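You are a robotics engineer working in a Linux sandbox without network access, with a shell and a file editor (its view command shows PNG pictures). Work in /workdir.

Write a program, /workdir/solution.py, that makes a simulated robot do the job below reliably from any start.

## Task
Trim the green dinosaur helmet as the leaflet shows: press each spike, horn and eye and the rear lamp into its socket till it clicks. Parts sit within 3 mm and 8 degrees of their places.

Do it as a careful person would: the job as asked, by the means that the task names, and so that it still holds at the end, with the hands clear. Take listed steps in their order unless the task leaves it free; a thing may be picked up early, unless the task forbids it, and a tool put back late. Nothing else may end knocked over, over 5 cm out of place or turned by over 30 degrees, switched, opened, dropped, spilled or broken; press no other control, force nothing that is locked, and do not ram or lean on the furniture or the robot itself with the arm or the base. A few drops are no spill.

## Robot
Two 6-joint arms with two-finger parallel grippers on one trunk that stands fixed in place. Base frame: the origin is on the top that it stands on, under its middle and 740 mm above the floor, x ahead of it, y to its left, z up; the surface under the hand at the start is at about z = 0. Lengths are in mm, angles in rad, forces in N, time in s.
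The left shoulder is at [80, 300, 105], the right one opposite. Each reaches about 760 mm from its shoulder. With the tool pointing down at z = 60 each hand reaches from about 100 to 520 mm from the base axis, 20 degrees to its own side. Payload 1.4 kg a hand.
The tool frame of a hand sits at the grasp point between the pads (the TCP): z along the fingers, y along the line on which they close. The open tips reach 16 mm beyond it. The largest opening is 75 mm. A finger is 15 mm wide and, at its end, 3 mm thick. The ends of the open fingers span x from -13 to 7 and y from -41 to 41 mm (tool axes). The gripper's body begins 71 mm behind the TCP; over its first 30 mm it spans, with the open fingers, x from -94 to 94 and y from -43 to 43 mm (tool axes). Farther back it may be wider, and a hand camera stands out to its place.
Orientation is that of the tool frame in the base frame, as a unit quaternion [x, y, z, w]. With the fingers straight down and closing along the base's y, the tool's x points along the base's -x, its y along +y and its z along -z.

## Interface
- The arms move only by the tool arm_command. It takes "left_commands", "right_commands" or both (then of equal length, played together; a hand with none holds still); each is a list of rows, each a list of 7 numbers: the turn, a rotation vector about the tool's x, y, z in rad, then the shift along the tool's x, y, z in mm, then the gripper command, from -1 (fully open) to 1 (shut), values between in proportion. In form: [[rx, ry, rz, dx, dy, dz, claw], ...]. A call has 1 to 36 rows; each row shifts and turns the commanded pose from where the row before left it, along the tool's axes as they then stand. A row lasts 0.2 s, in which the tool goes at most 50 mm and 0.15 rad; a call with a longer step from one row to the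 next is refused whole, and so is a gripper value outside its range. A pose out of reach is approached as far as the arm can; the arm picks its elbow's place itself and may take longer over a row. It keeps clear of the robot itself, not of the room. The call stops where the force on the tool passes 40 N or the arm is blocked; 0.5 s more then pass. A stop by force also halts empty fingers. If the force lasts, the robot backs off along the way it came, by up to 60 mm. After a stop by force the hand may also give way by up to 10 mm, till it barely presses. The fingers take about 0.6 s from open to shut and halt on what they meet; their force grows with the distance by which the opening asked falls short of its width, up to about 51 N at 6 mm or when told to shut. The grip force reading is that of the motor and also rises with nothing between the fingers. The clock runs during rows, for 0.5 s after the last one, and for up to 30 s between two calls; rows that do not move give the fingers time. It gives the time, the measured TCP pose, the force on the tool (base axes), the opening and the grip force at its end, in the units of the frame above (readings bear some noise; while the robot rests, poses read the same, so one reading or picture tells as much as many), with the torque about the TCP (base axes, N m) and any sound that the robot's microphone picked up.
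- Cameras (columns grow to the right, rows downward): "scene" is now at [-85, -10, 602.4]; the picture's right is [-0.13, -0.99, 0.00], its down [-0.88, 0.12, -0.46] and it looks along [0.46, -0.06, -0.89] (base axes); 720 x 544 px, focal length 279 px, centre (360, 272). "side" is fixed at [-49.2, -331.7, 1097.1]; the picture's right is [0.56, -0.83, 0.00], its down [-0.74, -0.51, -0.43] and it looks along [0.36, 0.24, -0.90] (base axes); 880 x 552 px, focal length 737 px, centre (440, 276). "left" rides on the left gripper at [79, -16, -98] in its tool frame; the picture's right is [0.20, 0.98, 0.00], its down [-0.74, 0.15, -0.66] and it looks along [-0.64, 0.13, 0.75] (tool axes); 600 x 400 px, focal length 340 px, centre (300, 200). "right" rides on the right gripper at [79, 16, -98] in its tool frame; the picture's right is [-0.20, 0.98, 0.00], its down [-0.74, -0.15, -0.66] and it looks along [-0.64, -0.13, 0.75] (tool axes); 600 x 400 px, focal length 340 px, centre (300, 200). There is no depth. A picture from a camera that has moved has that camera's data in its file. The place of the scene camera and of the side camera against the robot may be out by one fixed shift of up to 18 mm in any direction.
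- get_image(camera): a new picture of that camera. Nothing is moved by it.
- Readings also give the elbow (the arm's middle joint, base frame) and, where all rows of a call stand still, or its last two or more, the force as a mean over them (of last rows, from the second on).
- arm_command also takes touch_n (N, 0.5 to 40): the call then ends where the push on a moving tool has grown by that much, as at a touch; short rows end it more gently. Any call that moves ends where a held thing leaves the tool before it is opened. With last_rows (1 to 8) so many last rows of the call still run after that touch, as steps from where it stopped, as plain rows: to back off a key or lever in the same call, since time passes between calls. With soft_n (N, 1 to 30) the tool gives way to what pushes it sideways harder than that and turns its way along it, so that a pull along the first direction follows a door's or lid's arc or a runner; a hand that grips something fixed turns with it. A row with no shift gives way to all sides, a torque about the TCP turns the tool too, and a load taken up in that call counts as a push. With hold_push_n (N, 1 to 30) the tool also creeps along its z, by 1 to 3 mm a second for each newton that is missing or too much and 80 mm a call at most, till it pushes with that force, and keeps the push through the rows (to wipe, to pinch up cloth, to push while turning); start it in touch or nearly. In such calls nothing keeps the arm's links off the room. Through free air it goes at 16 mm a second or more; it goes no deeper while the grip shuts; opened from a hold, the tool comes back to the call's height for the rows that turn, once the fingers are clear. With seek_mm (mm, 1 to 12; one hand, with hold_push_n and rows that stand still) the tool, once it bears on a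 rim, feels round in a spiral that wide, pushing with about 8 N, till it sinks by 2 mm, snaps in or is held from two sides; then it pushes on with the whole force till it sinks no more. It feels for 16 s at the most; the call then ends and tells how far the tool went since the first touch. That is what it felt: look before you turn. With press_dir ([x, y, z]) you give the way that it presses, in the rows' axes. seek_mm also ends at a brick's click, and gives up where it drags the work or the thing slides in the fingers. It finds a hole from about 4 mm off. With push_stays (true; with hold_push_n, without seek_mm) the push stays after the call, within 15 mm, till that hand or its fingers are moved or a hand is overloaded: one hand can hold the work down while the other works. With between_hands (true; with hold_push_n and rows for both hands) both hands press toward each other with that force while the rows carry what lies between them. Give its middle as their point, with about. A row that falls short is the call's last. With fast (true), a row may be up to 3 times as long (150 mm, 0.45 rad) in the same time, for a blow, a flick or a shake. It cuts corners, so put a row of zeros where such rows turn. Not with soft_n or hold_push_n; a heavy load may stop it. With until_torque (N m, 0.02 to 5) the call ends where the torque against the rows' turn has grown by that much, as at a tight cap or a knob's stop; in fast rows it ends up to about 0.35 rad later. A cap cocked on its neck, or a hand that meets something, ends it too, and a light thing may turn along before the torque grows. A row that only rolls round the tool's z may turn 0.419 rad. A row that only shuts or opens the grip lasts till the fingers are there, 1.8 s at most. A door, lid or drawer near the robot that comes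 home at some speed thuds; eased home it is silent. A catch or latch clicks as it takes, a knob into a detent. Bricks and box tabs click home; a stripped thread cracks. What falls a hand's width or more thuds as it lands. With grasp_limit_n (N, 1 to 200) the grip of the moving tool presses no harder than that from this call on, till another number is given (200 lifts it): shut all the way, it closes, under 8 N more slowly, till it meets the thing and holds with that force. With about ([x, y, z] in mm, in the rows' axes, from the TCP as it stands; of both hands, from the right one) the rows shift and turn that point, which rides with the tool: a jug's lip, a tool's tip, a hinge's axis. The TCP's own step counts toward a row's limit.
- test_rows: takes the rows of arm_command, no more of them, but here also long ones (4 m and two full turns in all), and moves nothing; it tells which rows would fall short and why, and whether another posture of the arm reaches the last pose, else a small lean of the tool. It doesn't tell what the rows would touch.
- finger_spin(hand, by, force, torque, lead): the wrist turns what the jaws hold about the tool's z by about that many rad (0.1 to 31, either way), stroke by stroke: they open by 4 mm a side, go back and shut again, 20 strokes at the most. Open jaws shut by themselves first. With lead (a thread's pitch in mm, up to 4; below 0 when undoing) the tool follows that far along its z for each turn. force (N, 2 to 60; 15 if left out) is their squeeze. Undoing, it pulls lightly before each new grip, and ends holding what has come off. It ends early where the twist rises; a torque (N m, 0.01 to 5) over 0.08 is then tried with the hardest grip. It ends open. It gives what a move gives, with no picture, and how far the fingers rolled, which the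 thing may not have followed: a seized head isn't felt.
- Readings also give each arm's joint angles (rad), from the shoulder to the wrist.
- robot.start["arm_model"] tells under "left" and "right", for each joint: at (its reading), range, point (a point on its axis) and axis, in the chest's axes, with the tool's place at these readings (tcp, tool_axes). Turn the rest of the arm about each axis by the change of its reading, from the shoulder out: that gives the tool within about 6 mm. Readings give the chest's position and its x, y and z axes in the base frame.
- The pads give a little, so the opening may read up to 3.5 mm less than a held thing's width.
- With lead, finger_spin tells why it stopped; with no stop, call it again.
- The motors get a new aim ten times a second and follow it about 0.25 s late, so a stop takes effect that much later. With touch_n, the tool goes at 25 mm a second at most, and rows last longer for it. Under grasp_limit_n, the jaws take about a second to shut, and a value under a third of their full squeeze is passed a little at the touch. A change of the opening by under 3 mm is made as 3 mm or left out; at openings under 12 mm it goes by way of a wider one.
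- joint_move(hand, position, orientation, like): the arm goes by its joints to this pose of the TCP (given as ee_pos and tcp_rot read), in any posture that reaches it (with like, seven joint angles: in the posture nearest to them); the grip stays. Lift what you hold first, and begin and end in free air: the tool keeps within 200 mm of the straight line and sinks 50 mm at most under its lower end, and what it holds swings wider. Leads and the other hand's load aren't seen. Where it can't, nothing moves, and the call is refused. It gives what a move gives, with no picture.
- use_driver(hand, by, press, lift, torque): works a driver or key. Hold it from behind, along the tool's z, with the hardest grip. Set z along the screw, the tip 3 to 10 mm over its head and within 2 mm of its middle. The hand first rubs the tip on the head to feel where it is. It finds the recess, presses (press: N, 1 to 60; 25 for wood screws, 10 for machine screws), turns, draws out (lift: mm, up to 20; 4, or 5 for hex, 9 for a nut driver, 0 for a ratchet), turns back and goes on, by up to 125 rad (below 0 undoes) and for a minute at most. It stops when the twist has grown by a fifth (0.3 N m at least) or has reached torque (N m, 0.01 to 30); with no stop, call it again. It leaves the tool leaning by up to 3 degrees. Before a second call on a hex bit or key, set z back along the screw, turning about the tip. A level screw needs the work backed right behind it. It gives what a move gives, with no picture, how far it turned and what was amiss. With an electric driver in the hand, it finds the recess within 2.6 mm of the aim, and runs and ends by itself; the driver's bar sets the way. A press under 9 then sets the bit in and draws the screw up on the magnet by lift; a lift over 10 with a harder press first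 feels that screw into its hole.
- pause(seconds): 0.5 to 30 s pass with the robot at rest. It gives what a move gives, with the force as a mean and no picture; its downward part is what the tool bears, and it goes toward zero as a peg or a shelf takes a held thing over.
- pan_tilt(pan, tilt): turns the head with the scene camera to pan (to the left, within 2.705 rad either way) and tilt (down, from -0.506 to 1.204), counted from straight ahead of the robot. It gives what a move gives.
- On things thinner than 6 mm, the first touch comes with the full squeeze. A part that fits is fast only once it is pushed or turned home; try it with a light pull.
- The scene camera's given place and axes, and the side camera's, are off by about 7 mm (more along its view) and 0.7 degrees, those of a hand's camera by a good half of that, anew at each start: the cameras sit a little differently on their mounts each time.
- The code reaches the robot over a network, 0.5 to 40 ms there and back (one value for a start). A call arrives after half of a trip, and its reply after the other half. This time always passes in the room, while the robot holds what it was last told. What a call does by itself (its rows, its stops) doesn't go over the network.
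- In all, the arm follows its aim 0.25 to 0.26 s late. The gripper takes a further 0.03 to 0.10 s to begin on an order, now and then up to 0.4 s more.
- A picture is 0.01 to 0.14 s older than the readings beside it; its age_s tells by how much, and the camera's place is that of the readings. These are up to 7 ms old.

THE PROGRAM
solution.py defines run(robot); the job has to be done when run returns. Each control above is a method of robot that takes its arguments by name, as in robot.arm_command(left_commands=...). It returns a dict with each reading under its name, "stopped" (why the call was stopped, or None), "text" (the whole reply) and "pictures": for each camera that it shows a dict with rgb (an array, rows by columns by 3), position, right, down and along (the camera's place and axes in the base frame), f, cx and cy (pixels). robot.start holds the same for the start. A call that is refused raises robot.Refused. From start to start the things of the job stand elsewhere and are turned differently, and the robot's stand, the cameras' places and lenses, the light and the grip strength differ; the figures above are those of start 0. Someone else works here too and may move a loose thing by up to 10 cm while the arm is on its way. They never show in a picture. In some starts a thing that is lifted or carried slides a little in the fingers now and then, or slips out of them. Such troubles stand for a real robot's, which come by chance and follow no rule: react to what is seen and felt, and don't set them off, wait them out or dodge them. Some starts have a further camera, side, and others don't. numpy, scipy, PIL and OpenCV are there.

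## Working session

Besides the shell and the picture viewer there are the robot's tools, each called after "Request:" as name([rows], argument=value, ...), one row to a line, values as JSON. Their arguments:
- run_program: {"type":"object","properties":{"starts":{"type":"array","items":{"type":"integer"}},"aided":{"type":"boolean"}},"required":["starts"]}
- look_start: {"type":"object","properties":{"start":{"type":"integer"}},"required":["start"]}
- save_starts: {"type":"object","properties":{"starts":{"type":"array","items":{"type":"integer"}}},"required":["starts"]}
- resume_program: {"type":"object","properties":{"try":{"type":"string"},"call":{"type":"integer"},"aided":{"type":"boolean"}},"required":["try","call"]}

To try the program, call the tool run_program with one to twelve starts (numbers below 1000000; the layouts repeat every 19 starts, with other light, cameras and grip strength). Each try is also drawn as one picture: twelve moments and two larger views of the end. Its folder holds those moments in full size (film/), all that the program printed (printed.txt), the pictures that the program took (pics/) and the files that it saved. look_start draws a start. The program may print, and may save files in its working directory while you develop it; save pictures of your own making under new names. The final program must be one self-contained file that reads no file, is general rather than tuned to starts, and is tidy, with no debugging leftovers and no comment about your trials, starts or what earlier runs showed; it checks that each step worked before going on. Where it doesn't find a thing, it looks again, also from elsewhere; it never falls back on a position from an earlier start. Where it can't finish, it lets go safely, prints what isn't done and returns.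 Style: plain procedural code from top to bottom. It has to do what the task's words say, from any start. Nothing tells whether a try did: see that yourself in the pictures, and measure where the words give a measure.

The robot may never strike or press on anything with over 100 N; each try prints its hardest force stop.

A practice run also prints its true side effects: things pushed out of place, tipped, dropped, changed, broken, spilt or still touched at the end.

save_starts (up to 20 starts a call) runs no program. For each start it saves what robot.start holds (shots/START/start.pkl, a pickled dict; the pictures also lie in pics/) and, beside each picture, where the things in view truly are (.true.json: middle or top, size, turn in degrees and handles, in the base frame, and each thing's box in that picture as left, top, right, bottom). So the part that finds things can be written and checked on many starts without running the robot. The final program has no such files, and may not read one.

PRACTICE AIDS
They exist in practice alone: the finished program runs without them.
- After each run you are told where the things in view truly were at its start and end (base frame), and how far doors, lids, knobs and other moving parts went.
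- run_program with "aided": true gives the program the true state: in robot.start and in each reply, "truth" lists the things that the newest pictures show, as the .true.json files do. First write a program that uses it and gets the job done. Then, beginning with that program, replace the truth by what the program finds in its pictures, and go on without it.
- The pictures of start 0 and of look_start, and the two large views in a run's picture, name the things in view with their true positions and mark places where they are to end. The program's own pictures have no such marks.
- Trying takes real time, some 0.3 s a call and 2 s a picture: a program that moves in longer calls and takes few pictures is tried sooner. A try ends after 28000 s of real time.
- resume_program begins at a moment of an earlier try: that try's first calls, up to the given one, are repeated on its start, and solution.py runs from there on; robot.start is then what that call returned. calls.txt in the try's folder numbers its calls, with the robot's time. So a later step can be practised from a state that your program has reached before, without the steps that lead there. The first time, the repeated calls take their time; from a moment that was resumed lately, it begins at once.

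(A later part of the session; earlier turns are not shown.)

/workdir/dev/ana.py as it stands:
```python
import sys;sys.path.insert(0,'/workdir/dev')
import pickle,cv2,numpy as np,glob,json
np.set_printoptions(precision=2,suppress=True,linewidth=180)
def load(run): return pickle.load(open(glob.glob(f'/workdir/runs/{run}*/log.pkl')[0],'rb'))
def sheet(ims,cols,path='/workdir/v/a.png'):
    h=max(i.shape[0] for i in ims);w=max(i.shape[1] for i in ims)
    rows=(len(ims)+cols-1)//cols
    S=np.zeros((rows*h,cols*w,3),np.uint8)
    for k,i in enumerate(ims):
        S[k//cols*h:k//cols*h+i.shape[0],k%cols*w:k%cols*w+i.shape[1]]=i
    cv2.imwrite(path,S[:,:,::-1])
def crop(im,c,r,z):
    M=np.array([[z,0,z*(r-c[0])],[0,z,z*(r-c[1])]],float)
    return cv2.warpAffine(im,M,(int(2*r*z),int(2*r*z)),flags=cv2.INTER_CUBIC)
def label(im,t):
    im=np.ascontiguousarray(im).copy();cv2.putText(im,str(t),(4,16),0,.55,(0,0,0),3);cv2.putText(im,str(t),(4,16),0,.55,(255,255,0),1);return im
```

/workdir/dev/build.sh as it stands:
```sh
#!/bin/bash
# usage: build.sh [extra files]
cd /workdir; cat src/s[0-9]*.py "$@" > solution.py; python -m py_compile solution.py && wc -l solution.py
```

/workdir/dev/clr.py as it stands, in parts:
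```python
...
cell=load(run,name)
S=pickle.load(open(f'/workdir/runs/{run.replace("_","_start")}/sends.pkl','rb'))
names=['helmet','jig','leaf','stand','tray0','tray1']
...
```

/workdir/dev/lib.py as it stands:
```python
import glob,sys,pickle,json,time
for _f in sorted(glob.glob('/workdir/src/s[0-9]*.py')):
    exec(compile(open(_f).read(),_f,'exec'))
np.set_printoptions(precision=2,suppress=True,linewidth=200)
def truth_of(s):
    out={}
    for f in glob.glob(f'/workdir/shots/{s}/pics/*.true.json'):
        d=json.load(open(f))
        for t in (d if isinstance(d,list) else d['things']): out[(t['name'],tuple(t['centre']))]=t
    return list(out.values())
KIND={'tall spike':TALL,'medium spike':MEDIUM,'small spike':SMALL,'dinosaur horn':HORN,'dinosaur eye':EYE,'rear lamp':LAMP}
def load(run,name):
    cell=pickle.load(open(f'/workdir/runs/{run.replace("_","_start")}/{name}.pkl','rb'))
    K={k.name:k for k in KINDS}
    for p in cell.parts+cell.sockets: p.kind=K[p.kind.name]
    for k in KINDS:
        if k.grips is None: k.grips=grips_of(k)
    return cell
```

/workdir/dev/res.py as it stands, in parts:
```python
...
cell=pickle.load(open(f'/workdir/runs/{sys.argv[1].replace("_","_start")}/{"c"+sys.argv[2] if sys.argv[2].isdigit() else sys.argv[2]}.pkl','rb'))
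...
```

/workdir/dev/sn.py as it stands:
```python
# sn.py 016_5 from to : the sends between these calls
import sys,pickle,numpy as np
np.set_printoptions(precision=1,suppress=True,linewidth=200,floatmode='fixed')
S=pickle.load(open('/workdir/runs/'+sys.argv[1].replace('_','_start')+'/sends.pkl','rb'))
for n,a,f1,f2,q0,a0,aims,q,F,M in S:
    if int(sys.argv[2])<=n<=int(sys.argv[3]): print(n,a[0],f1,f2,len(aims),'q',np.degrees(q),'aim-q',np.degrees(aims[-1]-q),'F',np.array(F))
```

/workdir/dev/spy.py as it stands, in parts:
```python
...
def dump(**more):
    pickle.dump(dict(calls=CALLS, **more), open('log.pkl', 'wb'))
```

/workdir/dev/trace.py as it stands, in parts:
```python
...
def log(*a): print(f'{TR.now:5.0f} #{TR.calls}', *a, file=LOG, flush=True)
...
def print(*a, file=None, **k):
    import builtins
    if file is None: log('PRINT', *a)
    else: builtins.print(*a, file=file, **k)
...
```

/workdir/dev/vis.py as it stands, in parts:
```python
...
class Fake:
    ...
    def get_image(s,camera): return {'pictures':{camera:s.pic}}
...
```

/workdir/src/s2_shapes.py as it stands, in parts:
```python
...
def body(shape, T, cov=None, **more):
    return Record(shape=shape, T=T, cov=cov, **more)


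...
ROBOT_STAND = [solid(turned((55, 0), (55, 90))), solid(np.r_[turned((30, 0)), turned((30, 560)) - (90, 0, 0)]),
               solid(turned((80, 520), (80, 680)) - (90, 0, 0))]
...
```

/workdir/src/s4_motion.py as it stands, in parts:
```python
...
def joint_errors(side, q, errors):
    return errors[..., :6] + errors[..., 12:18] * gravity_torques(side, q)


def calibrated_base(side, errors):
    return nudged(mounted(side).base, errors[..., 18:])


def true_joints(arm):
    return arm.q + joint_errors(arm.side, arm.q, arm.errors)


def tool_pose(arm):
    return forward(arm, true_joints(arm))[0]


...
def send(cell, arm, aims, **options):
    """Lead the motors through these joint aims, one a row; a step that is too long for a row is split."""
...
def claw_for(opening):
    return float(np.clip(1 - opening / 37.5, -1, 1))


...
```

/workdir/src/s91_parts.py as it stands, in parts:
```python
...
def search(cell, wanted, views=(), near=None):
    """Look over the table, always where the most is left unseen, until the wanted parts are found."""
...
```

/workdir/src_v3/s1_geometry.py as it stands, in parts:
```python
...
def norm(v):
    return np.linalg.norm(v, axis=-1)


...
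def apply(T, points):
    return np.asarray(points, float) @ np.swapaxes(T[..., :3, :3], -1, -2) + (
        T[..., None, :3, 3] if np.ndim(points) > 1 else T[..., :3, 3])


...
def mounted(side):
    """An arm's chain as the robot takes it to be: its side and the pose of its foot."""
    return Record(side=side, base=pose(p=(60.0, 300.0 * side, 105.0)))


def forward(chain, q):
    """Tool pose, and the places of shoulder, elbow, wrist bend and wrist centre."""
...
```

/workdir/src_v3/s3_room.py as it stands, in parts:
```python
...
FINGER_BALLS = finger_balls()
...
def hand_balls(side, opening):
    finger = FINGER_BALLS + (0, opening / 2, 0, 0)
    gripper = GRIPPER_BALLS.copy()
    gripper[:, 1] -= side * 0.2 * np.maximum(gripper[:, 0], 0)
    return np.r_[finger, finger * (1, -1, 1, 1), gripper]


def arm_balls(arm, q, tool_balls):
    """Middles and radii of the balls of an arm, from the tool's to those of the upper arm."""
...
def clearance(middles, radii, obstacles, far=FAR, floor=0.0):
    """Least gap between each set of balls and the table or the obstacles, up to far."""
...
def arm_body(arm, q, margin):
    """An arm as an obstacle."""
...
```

```bash
cd /workdir/dev; cat > self1.py <<'E'
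from lib import *
import re,collections
D=[]
for s in (27,32): D+=pickle.load(open(f'/workdir/runs/020_start{s}/probe.pkl','rb'))
why=collections.Counter(); pos=[];neg=[]
for side,path,r,oq in D:
    m=re.search(r'fall short: row ([\d, ]+).*?\(row (\d+): ([^;]+);',r)
    if not m:
        why[r[:30]]+=1; neg+=[(side,q) for q in path[8:]]; continue
    k=int(m.group(2))-1; why[m.group(3)]+=1
    if 'body' in m.group(3) or 'itself' in m.group(3): pos.append((side,path[k],path[k-1]))
    neg+=[(side,q) for q in path[8:k]]
print(why)
pickle.dump((pos,neg),open('/tmp/self.pkl','wb'))
names=['trunkfoot','column','head','Lplate','Lbase','Rplate','Rbase']
def feats(side,Q):
    ch=mounted(side); balls=hand_balls(side,75.)
    m,r=arm_balls(ch,Q,balls); n=len(balls); nf=2*len(FINGER_BALLS)
    groups={'fing':slice(0,nf),'rail':slice(nf,nf+12),'motor':slice(nf+12,nf+15),'cam':slice(nf+15,n),'wrist':slice(n,n+2),'fore':slice(n+2,n+8),'upper':slice(n+8,None)}
    out={}
    for nm,piece in zip(names,ROBOT_STAND):
        if side<0: nm=nm.replace('R','own').replace('L','oth')
        else: nm=nm.replace('L','own').replace('R','oth')
        for g,sl in groups.items():
            out[nm,g]=clearance(m[:,sl],r[sl],[body([piece],np.eye(4))],150.,-900)
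    links=forward(ch,Q)[1]
    for g in ('fing','rail','motor','cam','wrist'):
        sl=groups[g]
        for ln,(a,b) in {'upper':(0,1),'fore':(1,2)}.items():
            if g=='wrist' and ln=='fore': continue
            A,B=links[:,a,None],links[:,b,None]; P=m[:,sl]
            t=np.clip(((P-A)*(B-A)).sum(-1)/((B-A)**2).sum(-1),0,1)[...,None]
            out['own'+ln,g]=(norm(P-A-t*(B-A))-r[sl]).min(1)
    return out
def both(L):
    res={}
    for side in (1.,-1.):
        f=feats(side,np.array([x[1] for x in L if x[0]==side]))
        for k,v in f.items(): res.setdefault(k,[]).append(v)
    return {k:np.concatenate(v) for k,v in res.items()}
P,N=both(pos),both(neg)
print(len(pos),len(neg))
left=np.ones(len(pos),bool)
for _ in range(12):
    sc={k:((P[k]<np.percentile(N[k],0.03))&left).sum() for k in P}
    k=max(sc,key=sc.get); print(k,sc[k],'neg min',N[k].min().round(0),np.percentile(N[k],[0.03,0.3,1]).round(0)); left&=~(P[k]<np.percentile(N[k],0.03))
print(left.sum())
pickle.dump((P,N),open('/tmp/self2.pkl','wb'))
E
python self1.py
```

```text
Counter({"the arm would meet the robot's body": 964, 'every row is in reach': 858, 'the arm would meet the other arm': 24})
964 42192
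('ownupper', 'fing') 129 neg min 40.0 [43. 49. 57.]
('ownupper', 'cam') 58 neg min 25.0 [30. 38. 44.]
('column', 'fing') 30 neg min -17.0 [ 5. 19. 31.]
('ownbase', 'cam') 23 neg min -19.0 [-13.  -5.   5.]
('trunkfoot', 'fing') 21 neg min -25.0 [-18.  -7.   3.]
('column', 'cam') 16 neg min -14.0 [-7.  8. 27.]
('column', 'wrist') 16 neg min -23.0 [-9. 14. 37.]
('ownbase', 'rail') 16 neg min -4.0 [ 7. 20. 30.]
('trunkfoot', 'rail') 12 neg min -22.0 [-14.   2.  16.]
('ownplate', 'fing') 9 neg min -7.0 [-5.  7. 18.]
('column', 'fore') 8 neg min -43.0 [-21.  12.  34.]
('ownbase', 'fing') 6 neg min -12.0 [-5.  6. 14.]
620
```

```bash
cd /workdir/dev; cat > self2.py <<'E'
import pickle,numpy as np
from scipy.optimize import minimize
P,N=pickle.load(open('/tmp/self2.pkl','rb'))
K=[k for k in P if np.percentile(P[k],1)<60]
X=np.array([P[k] for k in K]).T; Y=np.array([N[k] for k in K]).T
Y=Y[Y.min(1)<70]
print(X.shape,Y.shape)
def f(t,s=3.):
    def sm(Z):
        z=-(Z-t)/s; m=z.max(1,keepdims=True); e=np.exp(z-m); return (m[:,0]+np.log(e.sum(1)))*s, e/e.sum(1,keepdims=True)
    a,wa=sm(X); b,wb=sm(Y); c=5.
    L=np.logaddexp(0,-a/c).sum()*4+np.logaddexp(0,b/c).sum()
    g=-(4/(1+np.exp(a/c))/c)@wa+(1/(1+np.exp(-b/c))/c)@wb
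    return L,g
t=minimize(f,np.array([np.percentile(N[k],.5) for k in K]),jac=True,method='L-BFGS-B').x
a=(X-t).min(1); b=(Y-t).min(1); w=(X-t).argmin(1)
for i in np.argsort(-np.bincount(w,minlength=len(K))):
    if (w==i).any(): print(K[i],(w==i).sum(),t[i].round(0),np.percentile(X[w==i,i],[5,50,95,100]).round(0))
print(np.percentile(a,[1,10,50,90,99]),(b<0).mean())
E
python self2.py; cd ..; python - <<'E'
import pickle
D=pickle.load(open('/workdir/runs/020_start27/probe.pkl','rb'))
for d in [d for d in D if 'short' in d[2]][5:11]: print(d[2][:330])
E
```

```text
(964, 32) (42192, 32)
('ownupper', 'fing') 279 52.0 [35. 43. 62. 76.]
('ownupper', 'cam') 255 40.0 [24. 35. 44. 60.]
('ownplate', 'fing') 156 13.0 [-5. 14. 35. 44.]
('trunkfoot', 'fing') 51 -14.0 [-27. -17.  -4.  17.]
('ownplate', 'rail') 34 50.0 [29. 53. 67. 67.]
('othplate', 'fing') 32 26.0 [10. 28. 47. 49.]
('column', 'fing') 27 6.0 [-24.  -1.  10.  12.]
('column', 'wrist') 24 -6.0 [-27. -16.  10.  14.]
('column', 'cam') 22 -6.0 [-20.  -9.  -0.   5.]
('ownbase', 'motor') 21 17.0 [-6. 10. 26. 27.]
('trunkfoot', 'rail') 15 -13.0 [-23. -18.  -7.  -7.]
('column', 'fore') 10 -26.0 [-49. -42.  -9.  -9.]
('column', 'rail') 9 2.0 [-14.  -3.   6.   7.]
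('ownplate', 'cam') 9 23.0 [ 6. 31. 42. 43.]
('othbase', 'wrist') 6 43.0 [40. 43. 48. 49.]
('trunkfoot', 'cam') 4 -22.0 [-23. -20. -11.  -9.]
('ownbase', 'cam') 3 -16.0 [-24. -24. -17. -16.]
('ownupper', 'rail') 3 46.0 [42. 43. 50. 51.]
('trunkfoot', 'motor') 2 -21.0 [-28. -26. -24. -24.]
('othbase', 'fing') 2 -7.0 [-3. -2. -1. -0.]
[-22.95660248 -14.99715085  -4.72315704   8.85127387  23.07335755] 0.021378460371634433
right hand would fall short: row 28, 29, 30, 31, 32, 33, 34, 35, 36 (row 28: the arm would meet the robot's body; short by 4.0 mm and 0.0 rad; no clear posture reaches the last pose from here)
right hand would fall short: row 25, 26, 27, 28, 29, 30, 31, 32, 33, 34, 35 (row 25: the arm would meet the robot's body; short by 5.0 mm and 0.017 rad; no clear posture reaches the last pose from here)
right hand would fall short: row 26, 27, 28, 29, 30, 31, 32, 33, 34, 35, 36 (row 26: the arm would meet the robot's body; short by 9.0 mm and 0.035 rad; no clear posture reaches the last pose from here)
left hand would fall short: row 29, 30, 31, 32, 33, 34, 35, 36 (row 29: the arm would meet the robot's body; short by 8.0 mm and 0.017 rad; no clear posture reaches the last pose from here)
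left hand would fall short: row 30, 31, 32, 33, 34, 35, 36 (row 30: the arm would meet the robot's body; short by 8.0 mm and 0.017 rad; no clear posture reaches the last pose from here)
left hand would fall short: row 31, 32, 33, 34, 35, 36 (row 31: the arm would meet the robot's body; short by 10.0 mm and 0.017 rad; no clear posture reaches the last pose from here)
```

```bash
cd /workdir/dev; cat res.py; cat > exp.py <<'E'
def go(cell):
    S = pickle.load(open('/workdir/runs/018_start22/sends.pkl', 'rb'))
    aims = [s[6] for s in S if s[0] == 227][0]
    arm = cell.arms[0]; arm.aim = None; arm.claw = claw_for(40)
    send(cell, arm, aims[:24])
    for k in range(24, len(aims), 2):
        send(cell, arm, aims[k:k + 2])
        p = cell.robot.get_image(camera='scene')['pictures']['scene']
        cv2.imwrite(f'sc{k}.png', p['rgb'][:, :, ::-1])
        log(k, np.degrees(arm.q), tool_pose(arm)[:3, 3], TR.last['left_contact_force'])
E
python res.py 018_22 222 dev/exp.py
```

```text
# usage: res.py 011_0 384 experiment.py  -> solution.py with the cell snapshot embedded; the experiment defines go(cell)
from lib import *
import base64,zlib,subprocess
cell=pickle.load(open(f'/workdir/runs/{sys.argv[1].replace("_","_start")}/{"c"+sys.argv[2] if sys.argv[2].isdigit() else sys.argv[2]}.pkl','rb'))
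for p in cell.parts: p.kind=p.kind.name;p.shape=None
for s in cell.sockets: s.kind=s.kind.name
cell.helmet.shape=cell.leaflet.shape=cell.jig.shape=cell.fixtures[3].shape=None
for t in cell.trays: t.shape=t.shape[1:]
blob=base64.b64encode(zlib.compress(pickle.dumps(cell),9)).decode()
open('/tmp/res_tail.py','w').write(f'''
def _run(robot):
    import base64, zlib
    cell = pickle.loads(zlib.decompress(base64.b64decode({blob!r})))
    K = {{k.name: k for k in KINDS}}
    for p in cell.parts: p.kind = K[p.kind]; p.shape = p.kind.shape
    for s in cell.sockets: s.kind = K[s.kind]
    for k in KINDS: k.grips = grips_of(k)
    cell.helmet.shape, cell.leaflet.shape, cell.jig.shape, cell.fixtures[3].shape = HELMET, LEAFLET, JIG, ROBOT_STAND
    for t in cell.trays: t.shape = TRAY + t.shape
    cell.robot = robot; TR.cell = cell; TR.calls = {int(sys.argv[2]) if sys.argv[2].isdigit() else 0}
    for arm in cell.arms:
        for k, v in vars(new_arm(arm.name, {{arm.name + '_joint angles': np.ones(7), arm.name + '_tcp_rot': [0, 0, 0, 1], arm.name + '_ee_pos': [0, 0, 0], arm.name + '_grip_width': 0}})).items():
            if not hasattr(arm, k): setattr(arm, k, v)
    go(cell)
''')
print(subprocess.run(['/workdir/dev/build.sh','dev/trace.py','/tmp/res_tail.py',sys.argv[3]],capture_output=True,text=True))
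CompletedProcess(args=['/workdir/dev/build.sh', 'dev/trace.py', '/tmp/res_tail.py', 'dev/exp.py'], returncode=0, stdout='2189 solution.py\n', stderr='')
```

```bash
cd /workdir/dev; python - <<'E'
import pickle
S = pickle.load(open('/workdir/runs/018_start22/sends.pkl', 'rb'))
aims = [s[6] for s in S if s[0] == 227][0]
t=open('exp.py').read().split('\n')
t[1]=''; t[2]=f'    aims = np.array({aims.tolist()})'
open('exp.py','w').write('\n'.join(t))
E
python res.py 018_22 222 dev/exp.py | tail -c 60
```

```text
py'], returncode=0, stdout='2189 solution.py\n', stderr='')
```

Request:
resume_program(try="018_start22", call=225)

```text
start 22: the program ran to its end; ended at 577 s after 24 calls; force stops 0; side effects: none; picture: runs/021_start22/film.png
truly, at the start (base frame, mm): small spike middle [221.0, 59.0, 6.0], turned -177.0 degrees; medium spike middle [150.0, -227.0, 6.0], turned 62.0 degrees; tall spike middle [358.0, 30.0, 33.0], turned -90.0 degrees; tall spike middle [283.0, -510.0, 33.0], turned -90.0 degrees; medium spike middle [179.0, 13.0, 6.0], turned 81.0 degrees; small spike middle [365.0, -313.0, 6.0], turned -168.0 degrees; dinosaur horn middle [536.0, 80.0, 25.0], turned 178.0 degrees; dinosaur horn middle [161.0, -473.0, 25.0], turned 123.0 degrees; dinosaur eye middle [90.0, -53.0, 16.0], turned 40.0 degrees; dinosaur eye middle [282.0, -315.0, 16.0], turned -45.0 degrees; rear lamp middle [394.0, -32.0, 15.0], turned -162.0 degrees; dinosaur helmet middle [320.0, -170.0, 78.0], turned -90.0 degrees; leaflet middle [553.0, -517.0, 133.0], turned -105.0 degrees
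truly, at the end (base frame, mm): small spike middle [221.0, 59.0, 6.0], turned -177.0 degrees; medium spike middle [150.0, -227.0, 6.0], turned 62.0 degrees; tall spike middle [312.0, -180.0, 160.0], turned -92.0 degrees; tall spike middle [348.0, -180.0, 164.0], turned -92.0 degrees; medium spike middle [281.0, -180.0, 143.0], turned 88.0 degrees; dinosaur horn middle [536.0, 80.0, 25.0], turned 178.0 degrees; dinosaur eye middle [90.0, -53.0, 16.0], turned 40.0 degrees; dinosaur eye middle [282.0, -315.0, 16.0], turned -45.0 degrees; rear lamp middle [394.0, -32.0, 15.0], turned -162.0 degrees; dinosaur helmet middle [345.0, -185.0, 85.0], turned -92.0 degrees; leaflet middle [553.0, -517.0, 133.0], turned -105.0 degrees
real 557 sim 577 clicked 3
```

```bash
cd /workdir; cat runs/021_start22/trace.txt | cut -c1-140; python - <<'E'
import sys;sys.path.insert(0,'dev')
from ana import *
ims=[label(cv2.resize(cv2.imread(f'runs/021_start22/sc{k}.png')[130:400,230:560,::-1],None,fx=1.35,fy=1.35),str(k)) for k in (28,32,34,36,40,44)]
sheet(ims,3)
E
```

```text
  567 #226 24 [ 65.0  30.0  60.8  56.3  72.9 -31.8] [ 241.4 -155.1  160.5] [-1.1, 1.9, -1.2]
  568 #228 26 [ 65.8  30.7  59.7  57.1  73.9 -32.3] [ 238.9 -157.3  159.9] [0.6, 5.1, 3.0]
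  569 #230 28 [ 66.7  31.5  58.1  58.0  75.5 -32.8] [ 237.1 -160.2  160.5] [1.5, 8.1, 4.8]
  570 #232 30 [ 68.0  32.1  56.5  58.3  76.9 -33.3] [ 232.1 -166.9  163.6] [1.7, 9.1, 8.2]
  571 #234 32 [ 70.3  32.9  55.0  53.8  75.0 -34.4] [ 216.0 -196.2  174.8] [0.2, 5.6, 10.0]
  572 #236 34 [ 73.4  37.3  54.3  53.2  70.8 -35.1] [ 181.1 -214.4  142.3] [-0.9, -1.1, 1.2]
  573 #238 36 [ 74.7  40.8  54.7  55.9  71.1 -35.1] [ 167.2 -207.0  105.2] [-0.1, 1.3, -0.6]
  574 #240 38 [ 76.3  42.1  54.2  56.1  71.1 -35.1] [ 153.8 -210.7   96.7] [-0.4, 1.2, -0.5]
  575 #242 40 [ 77.7  43.8  53.5  56.1  70.9 -35.6] [ 140.8 -215.5   85.4] [0.0, -0.8, 0.0]
  576 #244 42 [ 77.9  43.7  57.9  51.9  70.9 -35.6] [ 139.4 -216.1   66.9] [0.8, -1.5, -0.2]
  577 #246 44 [ 77.9  43.7  60.0  49.9  70.9 -35.6] [ 139.4 -215.9   57.6] [1.1, -1.2, 0.5]
```

View /workdir/v/a.png

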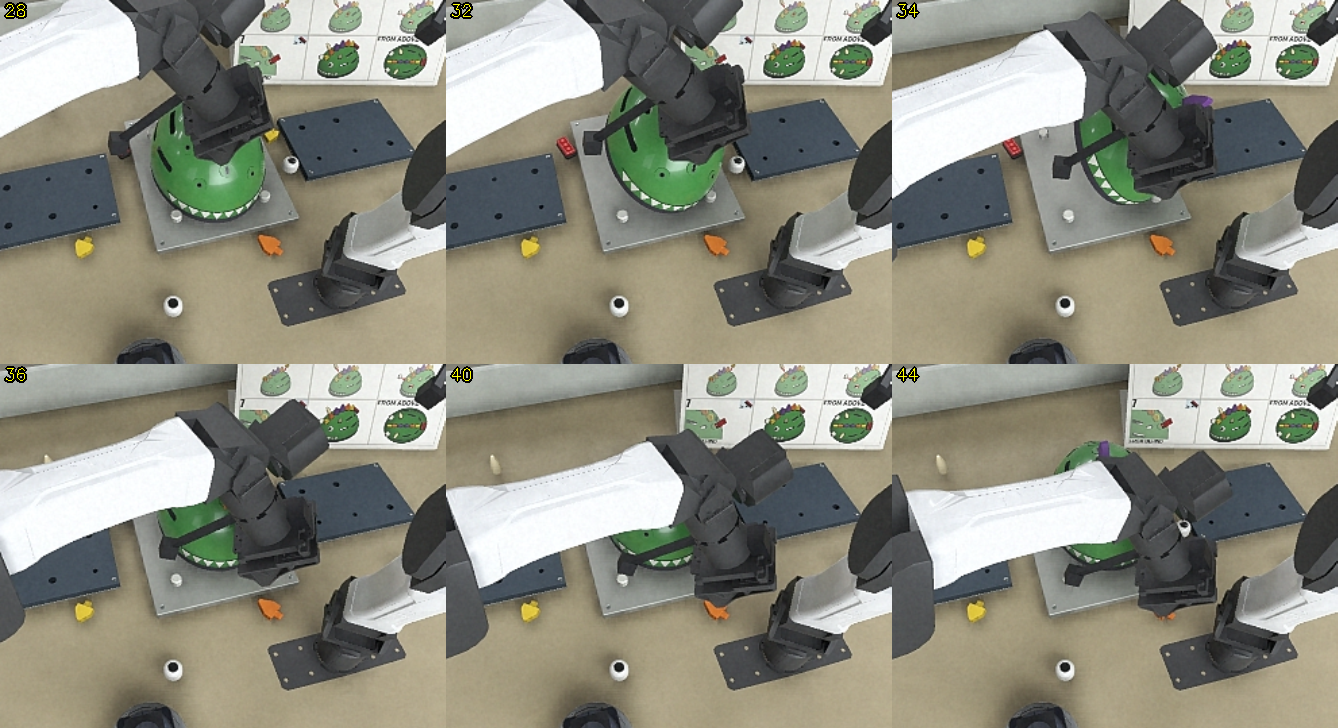

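```bash
cd /workdir/dev; for x in "19 162 166" "19 278 282" "20 659 663" "20 659 684" "24 588 617" "26 0 22" "26 1032 1034" "26 1034 1090" "32 809 813" "32 809 817"; do set -- $x; echo "== $1 $3"; python sn.py 018_$1 $3 $3 | cut -c1-150; [ $2 != 0 ] && python clr.py 018_$1 c$2 $3 $3 | cut -c1-200; done; grep -h "STOP" ../runs/018_start*/trace.txt | grep blocked | cut -c1-150
```

```text
== 19 166
166 l glide follow 7 q [ 56.8 -43.4 155.6  29.6 115.1  35.8] aim-q [ 0.4  1.8  3.3 -3.8  2.8  1.6] F [ 0.5  4.0 18.6]
166 l glide [ 57. -43. 156.  30. 115.  36.] [224. 171.  23.] ['stand 15@13/14 ballg18', 'medium spike 15@13/14 ballf']
== 19 282
282 l travel follow 26 q [63.2 56.4 39.1 31.3 68.4 36.3] aim-q [ 0.2  1.8 -2.4  0.6 -0.2  0.3] F [-2.3  3.5 -0.9]
282 l travel [63. 56. 39. 31. 68. 36.] [ 290. -307.  102.] []
== 20 663
663 r travel follow 21 q [-10.3 -38.9 106.0  83.7  56.8 -84.8] aim-q [ 3.7 -6.8 12.7 -3.0 -3.9 -9.2] F [ 0.4  0.6 -0.5]
663 r travel [-10. -39. 106.  84.  57. -85.] [ 214. -254.  204.] []
== 20 684
684 l travel follow 16 q [ 40.5  34.8  67.5  75.6 102.4 -79.8] aim-q [-1.1  0.9 -2.9  1.5 -0.3 -0.4] F [-1.3  2.1  0.1]
684 l travel [ 40.  35.  68.  76. 102. -80.] [439.  94.  97.] ['tall spike* 18@57/80 ballf']
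== 24 617
617 l travel follow 19 q [-37.7 -23.4  92.5  55.6  87.3  -3.7] aim-q [ 0.3  0.8 -2.4  1.4  0.1 -0.3] F [ 0.6  0.4 -0.2]
617 l travel [-38. -23.  92.  56.  87.  -4.] [292. 467. 322.] []
== 26 22
22 l travel follow 9 q [ 28.4  36.1  35.6  80.7  71.6 102.6] aim-q [-0.5  1.4 -2.5  1.7 -0.8  0.1] F [-1.6 -0.3 -0.9]
== 26 1034
1034 l travel follow 32 q [ 36.8  68.8  42.5 -16.5  33.1  41.5] aim-q [-0.1 -2.9  2.9 -1.9 -0.1 -0.0] F [ 0.4  0.3 -0.3]
1034 l travel [ 37.  69.  43. -17.  33.  42.] [ 477. -213.  129.] ['helmet 22@130/131 ballg18', 'small spike* 12@130/131 ballf', 'lamp 20@1/131 ballf']
== 26 1090
1090 l travel follow 2 q [ 36.8  68.0  38.6 -14.1  34.7  41.2] aim-q [-0.4  2.0 -2.7  1.5 -0.7 -0.2] F [-3.3  2.2  0.4]
1090 l travel [ 37.  68.  39. -14.  35.  41.] [ 491. -216.  136.] ['helmet 14@0/11 ballg18', 'small spike* 9@0/11 ballf']
== 32 813
813 r travel follow 21 q [  2.1 -51.6 117.1  81.6  72.5 -90.2] aim-q [ 4.0 -0.2 -0.1  0.5  1.8  2.8] F [0.5 0.0 0.7]
813 r travel [  2. -52. 117.  82.  73. -90.] [ 199. -279.  217.] []
== 32 817
817 l glide follow 3 q [ 71.7  28.2  77.6  38.6  95.1 -53.6] aim-q [ 0.5  2.7 -3.8  2.5  2.3  1.4] F [-0.3  0.6 -0.3]
817 l glide [ 72.  28.  78.  39.  95. -54.] [ 274. -173.  111.] ['helmet 20@3/4 ballf', 'horn* 20@0/4 ballg18', 'horn* 18@3/4 ballf']
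 1782 #717 STOP stopped in row 3 (left hand): the arm was blocked; the commanded pose is now the measured one
 1452 #663 STOP stopped in row 19 (left hand): the arm was blocked (arm near the other arm); the commanded pose is now the measured one
 2208 #1084 STOP stopped in row 3 (left hand): the arm was blocked; the commanded pose is now the measured one
 2100 #987 STOP stopped in row 3 (left hand): the arm was blocked; the commanded pose is now the measured one
 1320 #589 STOP stopped in row 3 (left hand): the arm was blocked; the commanded pose is now the measured one
 1918 #839 STOP stopped in row 3 (left hand): the arm was blocked; the commanded pose is now the measured one
 2022 #909 STOP stopped in row 3 (left hand): the arm was blocked (hand on something outside); the commanded pose is now the measured one
```

```bash
cd /workdir/dev; cat > e1.py <<'E'
from lib import *
for run,name,n0 in (('018_20','c659',663),('018_32','c809',813)):
    cell=load(run,name)
    S=pickle.load(open(f'/workdir/runs/{run.replace("_","_start")}/sends.pkl','rb'))
    for arm in cell.arms: arm.base=calibrated_base(arm.side,arm.errors)
    ql=[s[7] for s in S if s[0]<n0 and s[1]=='left'][-1]; L,Rr=cell.arms; L.q=ql
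    print('left',np.degrees(ql),tool_pose(L)[:3,3],tool_pose(L)[:3,:3].T.ravel())
    n,an,f1,f2,q0,a0,aims,q,F,M=[s for s in S if s[0]==n0][0]
    qq=aims+joint_errors(Rr.side,aims,Rr.errors)
    ob=arm_body(L,true_joints(L),0.); balls=hand_balls(Rr.side,75.)
    m,r=arm_balls(Rr,qq,balls); ml,rl=arm_balls(L,true_joints(L),hand_balls(1,12.))
    for k in range(10,len(qq)):
        d=norm(m[k][:,None]-ml)-r[:,None]-rl; i,j=np.unravel_index(d.argmin(),d.shape)
        print(k,np.degrees(aims[k]).round(0),clearance(m[k][None],r,[ob],90.).round(0),d.min().round(0),i-len(balls),j-len(balls))
E
python e1.py
```

```text
left [ 83.17  32.22  67.24  70.32 123.69 -97.73] [ 252.42 -123.55  145.52] [ 0.85 -0.01  0.53 -0.01 -1.    0.    0.53 -0.01 -0.85]
10 [-19. -32.  99.  73.  69. -53.] [90.] 112.0 9 0
11 [-18. -34. 100.  75.  67. -59.] [90.] 115.0 -50 2
12 [-16. -35. 102.  77.  65. -64.] [90.] 99.0 -50 1
13 [-14. -36. 103.  78.  63. -69.] [86.] 84.0 -50 1
14 [-13. -37. 104.  80.  61. -74.] [74.] 70.0 -50 1
15 [-11. -38. 105.  82.  59. -80.] [62.] 59.0 -50 1
16 [ -9. -39. 106.  84.  56. -85.] [52.] 49.0 -50 1
17 [ -8. -41. 108.  85.  54. -90.] [44.] 43.0 -50 1
18 [ -7. -41. 109.  87.  53. -94.] [38.] 40.0 -50 1
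19 [ -7. -44. 115.  83.  53. -94.] [37.] 37.0 -50 0
20 [ -7. -46. 119.  81.  53. -94.] [37.] 37.0 -50 0
left [ 71.4   24.91  82.3   36.2   92.02 -56.54] [ 263.94 -163.18  116.08] [ 0.65  0.69 -0.3   0.73 -0.47  0.5   0.2  -0.55 -0.81]
10 [-14. -39. 104.  71.  82. -47.] [90.] 99.0 -54 -17
11 [-12. -40. 106.  72.  81. -52.] [84.] 86.0 -54 -17
12 [-10. -42. 107.  73.  80. -56.] [74.] 75.0 -54 -17
13 [ -7. -43. 108.  75.  80. -61.] [66.] 67.0 -50 -17
14 [ -5. -45. 110.  76.  79. -65.] [60.] 61.0 -50 -17
15 [ -3. -46. 111.  77.  78. -70.] [57.] 58.0 -50 -17
16 [ -1. -48. 113.  78.  77. -74.] [57.] 58.0 -58 -17
17 [  2. -49. 114.  80.  76. -79.] [59.] 60.0 -58 -17
18 [  4. -50. 116.  81.  75. -83.] [57.] 63.0 -58 -17
19 [  5. -51. 116.  82.  75. -86.] [49.] 57.0 -32 -17
20 [  6. -52. 117.  82.  74. -87.] [45.] 52.0 -32 -17
```

```bash
cd /workdir/dev; cat > self3.py <<'E'
from lib import *
from scipy.optimize import minimize
pos,neg=pickle.load(open('/tmp/self.pkl','rb'))
rng=np.random.default_rng(0)
def prep(L):
    side=np.array([x[0] for x in L]); Q=np.array([x[1] for x in L]); T=np.zeros((len(L),4,4)); K=np.zeros((len(L),4,3))
    for s in (1.,-1.):
        T[side==s],K[side==s]=forward(mounted(s),Q[side==s])
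    M=np.ones((len(L),3)); M[:,1]=side      # mirror to the left arm
    R=T[:,:3,:3]*M[:,:,None]*M[:,None,:]
    return R,T[:,:3,3]*M,K*M[:,None]
P=prep(pos); N=prep(neg)
def seg(p,a,b):
    d=b-a; t=np.clip(((p-a)*d).sum(-1)/(d*d).sum(-1),0,1)[...,None]; return norm(p-a-t*d)
def boxd(p,c,h): 
    e=abs(p-c)-h; return norm(np.maximum(e,0))+np.minimum(e.max(-1),0)
x0=np.r_[np.array([(0,0,0,25),(-25,0,-35,40),(-60,0,-65,45),(-44,0,-120,45),(84,-16,-105,25),(30,-6,-120,20),(-44,0,-166,40)]).ravel(),
   45, 50,100, 40,102,6, 45,60, 30,0,-90, 45,40]
def gaps(x,D):
    R,p,K=D; B=x[:28].reshape(7,4); c=p[:,None]+np.einsum('nij,bj->nbi',R,B[:,:3]); r=B[:,3]
    ru,rb,hb,px,py,pz,rt,ht,rc,c0,c1,rw,rf=x[28:]
    up=seg(c[:,:6],K[:,None,0],K[:,None,1])-ru-r[:6]
    c=np.concatenate([c,K[:,2:3],(K[:,2:3]*.7+K[:,1:2]*.3),(K[:,2:3]*.4+K[:,1:2]*.6)],1); r=np.r_[r,rw,rf,rf]
    o=[up]
    for y in (300,-300):
        o+=[seg(c,np.array([60,y,0.]),np.array([60,y,hb]))-rb-r, boxd(c,np.array([60,y,0]),np.array([px,py,pz]))-r]
    o+=[seg(c,np.zeros(3),np.array([0,0,ht]))-rt-r, seg(c,np.array([c0,0,0]),np.array([c1,0,560]))-rc-r]
    return np.concatenate(o,1)
g=gaps(x0,N).min(1); keep=g<45; N=[a[keep] for a in N]; print(keep.sum())
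def loss(x):
    sm=lambda G:-2*np.log(np.exp(-np.clip(G,-100,100)/2).sum(1))
    a,b=sm(gaps(x,P)),sm(gaps(x,N))
    return 2*np.logaddexp(0,a/3).sum()+np.logaddexp(0,-b/3).sum()+0.004*((x-x0)**2).sum()
r=minimize(loss,x0,method='L-BFGS-B',options=dict(maxiter=70,eps=1e-3)); x=r.x
print(r.fun); print(x[:28].reshape(7,4).round(0)); print(dict(zip('ru,rb,hb,px,py,pz,rt,ht,rc,c0,c1,rw,rf'.split(','),x[28:].round(0))))
a,b=gaps(x,P).min(1),gaps(x,N).min(1); print(np.percentile(a,[1,10,50,90,99,100]),np.percentile(b,[0,.1,1,5]),(b<0).sum(),(a>0).sum())
print(np.bincount(np.digitize(gaps(x,P).argmin(1),[6,16,26,36,46,56])))
E
time python self3.py
```

```text
9416
2973.528016567106
[[ -13.   -1.   -6.   12.]
 [ -24.   -1.  -51.   81.]
 [ -68.  -38.  -71.   49.]
 [ -63.   35.  -71.   52.]
 [  84.  -19. -116.   33.]
 [  29.   -8. -121.   16.]
 [ -42.  -10. -168.   49.]]
{'ru': np.float64(28.0), 'rb': np.float64(32.0), 'hb': np.float64(105.0), 'px': np.float64(10.0), 'py': np.float64(85.0), 'pz': np.float64(56.0), 'rt': np.float64(21.0), 'ht': np.float64(68.0), 'rc': np.float64(7.0), 'c0': np.float64(11.0), 'c1': np.float64(-112.0), 'rw': np.float64(69.0), 'rf': np.float64(40.0)}
[-24.65 -12.32  -2.78   5.53  18.12  28.33] [-30.46 -25.84  -9.2   -0.36] 495 319
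[465   9 287   0  43  96  64]
real	8m13.302s
user	6m48.634s
sys	0m0.719s
```

```bash
cd /workdir; dev/build.sh; rm -rf src_v4; cp -r src src_v4; cat dev/ed.py; cat dev/plan2.py; cat src/s90_fixtures.py | sed -n 128,197p
```

```text
2037 solution.py
def sub(f,a,b):
    f=f if f.startswith('/') else '/workdir/src/'+f
    s=open(f).read(); assert s.count(a)>=1,(f,a); open(f,'w').write(s.replace(a,b))
def cut(f,a,b,new):
    f=f if f.startswith('/') else '/workdir/src/'+f
    s=open(f).read();i=s.index(a);j=s.index(b,i+1) if b else len(s);open(f,'w').write(s[:i]+new+s[j:])
from lib import *
import copy
BASE=load('016_0','survey');BASE.sights=None
for a in BASE.arms: a.sights=[];a.held=None;a.q=readings_for(a,PARK)
def desc(p):
    if p is None: return 'NONE'
    g=p.part.kind.grips;st=p.station
    return f"{p.arm.name[0]}{g.width[p.grip]:.0f}p{np.degrees(g.pitch[p.grip]):.0f}>{'S' if st.socket else 'H' if st.holder else 'T'}"
def make(s,seed):
    r=np.random.default_rng(1000*s+seed);T=truth_of(s);cell=copy.copy(BASE);cell.random=r;cell.setbacks=0
    cell.arms=[copy.copy(a) for a in BASE.arms];fx=[copy.copy(f) for f in BASE.fixtures];cell.fixtures=fx
    cell.helmet,cell.jig,cell.leaflet,cell.trays=fx[0],fx[1],fx[2],fx[4:6]
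    h=[t for t in T if t['name']=='dinosaur helmet'][0];l=[t for t in T if t['name']=='leaflet'][0]
    H=pose(rot(EZ,np.radians(h['yaw']+90)),h['centre'][:2]+[0]);cell.helmet.T=cell.jig.T=H
    cell.leaflet.T=pose(rot(EZ,np.radians(l['yaw']+90)),l['centre'][:2]+[0])
    for t,side in zip(cell.trays,(1,-1)): t.T=H@pose(p=(0,270*side,0))
    cell.sockets=[Record(kind=k,T=T_@pose(p=SEAT*EZ)) for k,T_ in STEPS];cell.parts=[]
    for t in T:
        if t['name'] not in KIND or any(norm(middle_of(p)-t['centre'])<16 and p.kind is KIND[t['name']] for p in cell.parts): continue
        k=KIND[t['name']];c=np.array(t['centre']);rests=k.rests+[np.eye(3)]
        R=min(rests,key=lambda R:abs(np.degrees(np.arccos(np.clip(R[2,2],-1,1)))-t['tilt'])+abs(resting(k,R,np.zeros(3))[2]@(0,0,(k.height-PEG)/2,1)+floor_under(cell,c)-c[2]))
        part=body(k.shape,None,kind=k,socket=None,last_place=None,checked=True)
        if k is TALL and c[2]>30: part.T=pose(rot(EZ,np.radians(t['yaw']+90)),(c[0],c[1],18.0))
        else:
          for _ in range(30):
            c2=c+(r.uniform(-70,70,3)*(1,1,0) if seed>=100 and r.random()<.3 else 0)
            part.T=resting(k,rot(EZ,r.uniform(0,7))@R,np.array([c2[0],c2[1],floor_under(cell,c2)]))
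            if clearance(apply(part.T,k.probes)+0.5*EZ,0.0,surroundings(cell,part),floor=-9)>0: break
        cell.parts.append(part)
    return cell
def simulate(cell,s,verbose,paths=False):
    bad=0;line=[]
    for kind in KINDS:
        while open_sockets(cell,kind) and loose_parts(cell,kind):
            t0=time.time();part,socket=next_pair(cell,kind);out=[f'{kind.name[:3]}({part.T[0,3]:.0f},{part.T[1,3]:.0f})t{np.degrees(np.arccos(np.clip(part.T[2,2],-1,1))):.0f}']
            for _ in range(6):
                p=plan_move(cell,part,socket) if 'plan_move' in globals() else plan_transfer(cell,part,socket);out.append(('*' if p and p.part is not part else '')+desc(p))
                if p is None: break
                if paths: out[-1]+=try_paths(cell,p)
                p.part.T=p.goal
                if p.station.socket: break
            part.T,part.socket=seat_of(cell,socket),socket
            if p is None or not p.station.socket or '!' in ''.join(out): bad+=1;print(s,' '.join(out),flush=True)
            line.append(' '.join(out[1:]))
    if verbose: print(s,' | '.join(line),flush=True)
    return bad
def try_paths(cell,p):
    arm=p.arm;g=p.part.kind.grips;balls=hand_balls(arm.side,g.width[p.grip]+8);obs=obstacles_for(cell,arm);msg=''
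    try:
        a=way_out(arm,shifted(p.start@g.T[p.grip],HOVER*EZ),EZ,balls,obs)[-1];way_between(cell,arm,PARK,a,balls,obs)
        arm.held,arm.in_hand,arm.opening=p.part,inv(g.T[p.grip]),g.width[p.grip];balls,obs=tool_balls(arm),obstacles_for(cell,arm)
        b=way_out(arm,shifted(p.goal@g.T[p.grip],HOVER*p.station.up),p.station.up,balls,obs)[-1];way_between(cell,arm,a,b,balls,obs)
        if 'watch_pose' in globals() and p.station.holder is not None:
            q=arm.q;arm.q=readings_for(arm,joints_for(arm,shifted(p.goal@g.T[p.grip],HOVER*p.station.up)));p.part.T=tool_pose(arm)@arm.in_hand
            try:
                w,c=watch_pose(cell,arm,p.goal);msg=f'w{c:.1f}'
                if w is None: msg='!nowatch'
                else:
                    o=other_arm(cell,arm);way_between(cell,o,PARK,joints_for(o,w),tool_balls(o),obstacles_for(cell,o))
            finally: arm.q=q
    except Setback as e: msg='!'+str(e)
    arm.held=None;return msg
if __name__=='__main__':
  seeds=eval(sys.argv[1]);S=[int(a) for a in sys.argv[2:] if a.isdigit()] or range(19);n=0;t=time.time()
  for seed in seeds:
    for s in S: n+=simulate(make(s,seed),f'{s}/{seed}','-v' in sys.argv,'-p' in sys.argv)
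  print('bad',n,round(time.time()-t),'s')

# ---------------------------------------------------------------- looking with a hand

def take_shot(cell, arm):
    other = other_arm(cell, arm)
    return Record(arm=arm, q=arm.q, opening=arm.opening, other=arm_in_sight(other, true_joints(other)),
                  picture=cell.robot.get_image(camera=arm.name)['pictures'][arm.name])


def view_of(cell, shot):
    """A hand's picture, placed by all that is known of its arm by now."""
    arm = shot.arm
    q, slopes = shot.q + joint_errors(arm.side, shot.q, arm.errors), camera_slopes(arm, shot.q)[1]
    hand = body(hand_shape(shot.opening), forward(arm, q)[0], spread(1e-5, 1e-3))
    upper_arm = body(arm_body(arm, q, 0.0).shape[-1:], np.eye(4))
    blockers = [(hand, 1.5), (upper_arm, 1.0), *zip(shot.other, (2.5, 5.0))] + [(thing, 0.0) for thing in cell.fixtures]
    view = new_view(shot.picture, hand.T @ camera_mount(arm.side, arm.errors),
                    slopes @ arm.errors_cov @ slopes.T + play_spread(slopes), blockers, cell.parts)
    view.hand = hand
    if arm.held is not None:
        arm.held.T = hand.T @ arm.in_hand
    return view


def look(cell, arm):
    return view_of(cell, take_shot(cell, arm))


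def learn_from(cell, shot):
    """Add what a picture shows of the fingers, the helmet and the trays to the arm's sights."""
    arm, view = shot.arm, view_of(cell, shot)
    own = new_view(shot.picture, camera_mount(arm.side, arm.errors), arm.errors_cov[6:12, 6:12] + spread(0.001, 0.4), [])
    found = fit(own, body(view.hand.shape, np.eye(4), view.hand.cov), cell.random, 800)
    if found.score > 0.65:
        arm.sights.append(Record(q=shot.q, thing=None, seen=inv(own.C) @ found.T, told=found.told / 3, misfit=None))
    for thing in [cell.helmet] + cell.trays:
        found = fit(view, thing, cell.random, 1000)
        if found.score > 0.45 and found.count > 120:
            arm.sights.append(Record(q=shot.q, thing=thing, seen=inv(view.C) @ found.T, told=found.told, misfit=None))
            adopt(view, thing, found)
            view.hand.T = view.C @ inv(camera_mount(arm.side, arm.errors))
    calibrate(cell)
    cell.jig.T = frame(cell.helmet.T[:3, 3] * (1, 1, 0), EZ, cell.helmet.T[:3, 0])


def study_cell(cell):
    """Look at the helmet from many postures and over the table; gives the shots."""
    shots, layer = [], body([solid(box((-50, -800, 0), (750, 550, 58)))], np.eye(4))
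    for arm in cell.arms:
        side, middle = arm.side, cell.helmet.T[:3, 3]
        tour = [(middle + 70 * EZ, (x, y * side, z), distance, roll) for x, y, z, distance, roll in [
            (-0.5, 0.5, 1, 360, 0), (-1, 0.1, 0.9, 330, 1.2), (-0.6, 1, 0.7, 330, -1.2), (-0.1, 1, 0.45, 420, 0),
            (0.2, 1, 0.9, 330, 1.2), (0, 0.1, 1, 300, -1.2), (-0.6, -0.3, 1, 330, 0)]]
        tour += [(middle + (x, y * side, 60), (-0.1, 0, 1), 330, None)
                 for x, y in ((150, 170), (-120, 150), (-100, 400), (130, 400))]
        for stop, (target, direction, distance, roll) in enumerate(tour):
            cell.fixtures.append(layer)
            goal = viewpoint(cell, arm, target, direction, distance, 60 if stop < 2 else 35, cell.helmet, roll)[0]
            try:
                if goal is not None:
                    travel(cell, arm, goal, opening=75.0 if stop < 3 else 11.0)
            except Setback:
                goal = None
            cell.fixtures.pop()
            if goal is not None:
                shots.append(take_shot(cell, arm))
                learn_from(cell, shots[-1])
        park(cell, arm)
    calibrate(cell, 4)
    return shots
```

```bash
cd /workdir/dev; cat > self4.py <<'E'
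from lib import *
pos,neg=pickle.load(open('/tmp/self.pkl','rb'))
PTS={'tip':[(0,38,8),(0,-38,8)],'mid':[(-40,48,-30),(-40,-48,-30)],'back':[(-88,55,-62),(-88,-55,-62)],'front':[(0,55,-62),(0,-55,-62)],'cam':[(84,-16,-108)]}
def feats(side,Q):
    ch=mounted(side); T,links=forward(ch,Q); out={}
    A,B=links[:,0,None],links[:,1,None]
    for k,p in PTS.items():
        P=apply(T,np.array(p)*(1,side,1)); t=np.clip(((P-A)*(B-A)).sum(-1)/((B-A)**2).sum(-1),0,1)[...,None]
        out[k]=norm(P-A-t*(B-A)).min(1)
    m,r=arm_balls(ch,Q,hand_balls(side,75.))
    for nm,ix in {'trunk':[0],'column':[1],'plate':[3,5],'base':[4,6]}.items():
        out[nm]=clearance(m,r,[body([ROBOT_STAND[i] for i in ix],np.eye(4))],150.,-900)
    return out
def both(L):
    res={}
    for side in (1.,-1.):
        for k,v in feats(side,np.array([x[1] for x in L if x[0]==side])).items(): res.setdefault(k,[]).append(v)
    return {k:np.concatenate(v) for k,v in res.items()}
pickle.dump((both(pos),both(neg)),open('/tmp/self2.pkl','wb'))
E
python self4.py; sed -i 's/<60\]/<160]/; s/Y.min(1)<70/Y.min(1)<170/' self2.py; python self2.py
```

```text
(964, 9) (42192, 9)
plate 228 16.0 [-2. 17. 40. 47.]
cam 228 62.0 [46. 58. 64. 84.]
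front 186 64.0 [49. 56. 72. 86.]
column 87 -5.0 [-43. -11.   7.  24.]
trunk 85 -14.0 [-27. -17.  -4.   7.]
back 68 65.0 [47. 57. 83. 96.]
mid 38 64.0 [46. 54. 78. 84.]
base 38 -9.0 [-23. -12.   0.   4.]
tip 6 61.0 [49. 52. 57. 57.]
[-23.71139403 -14.07327235  -4.36133788   9.85361133  26.62571089] 0.022587220326128175
```

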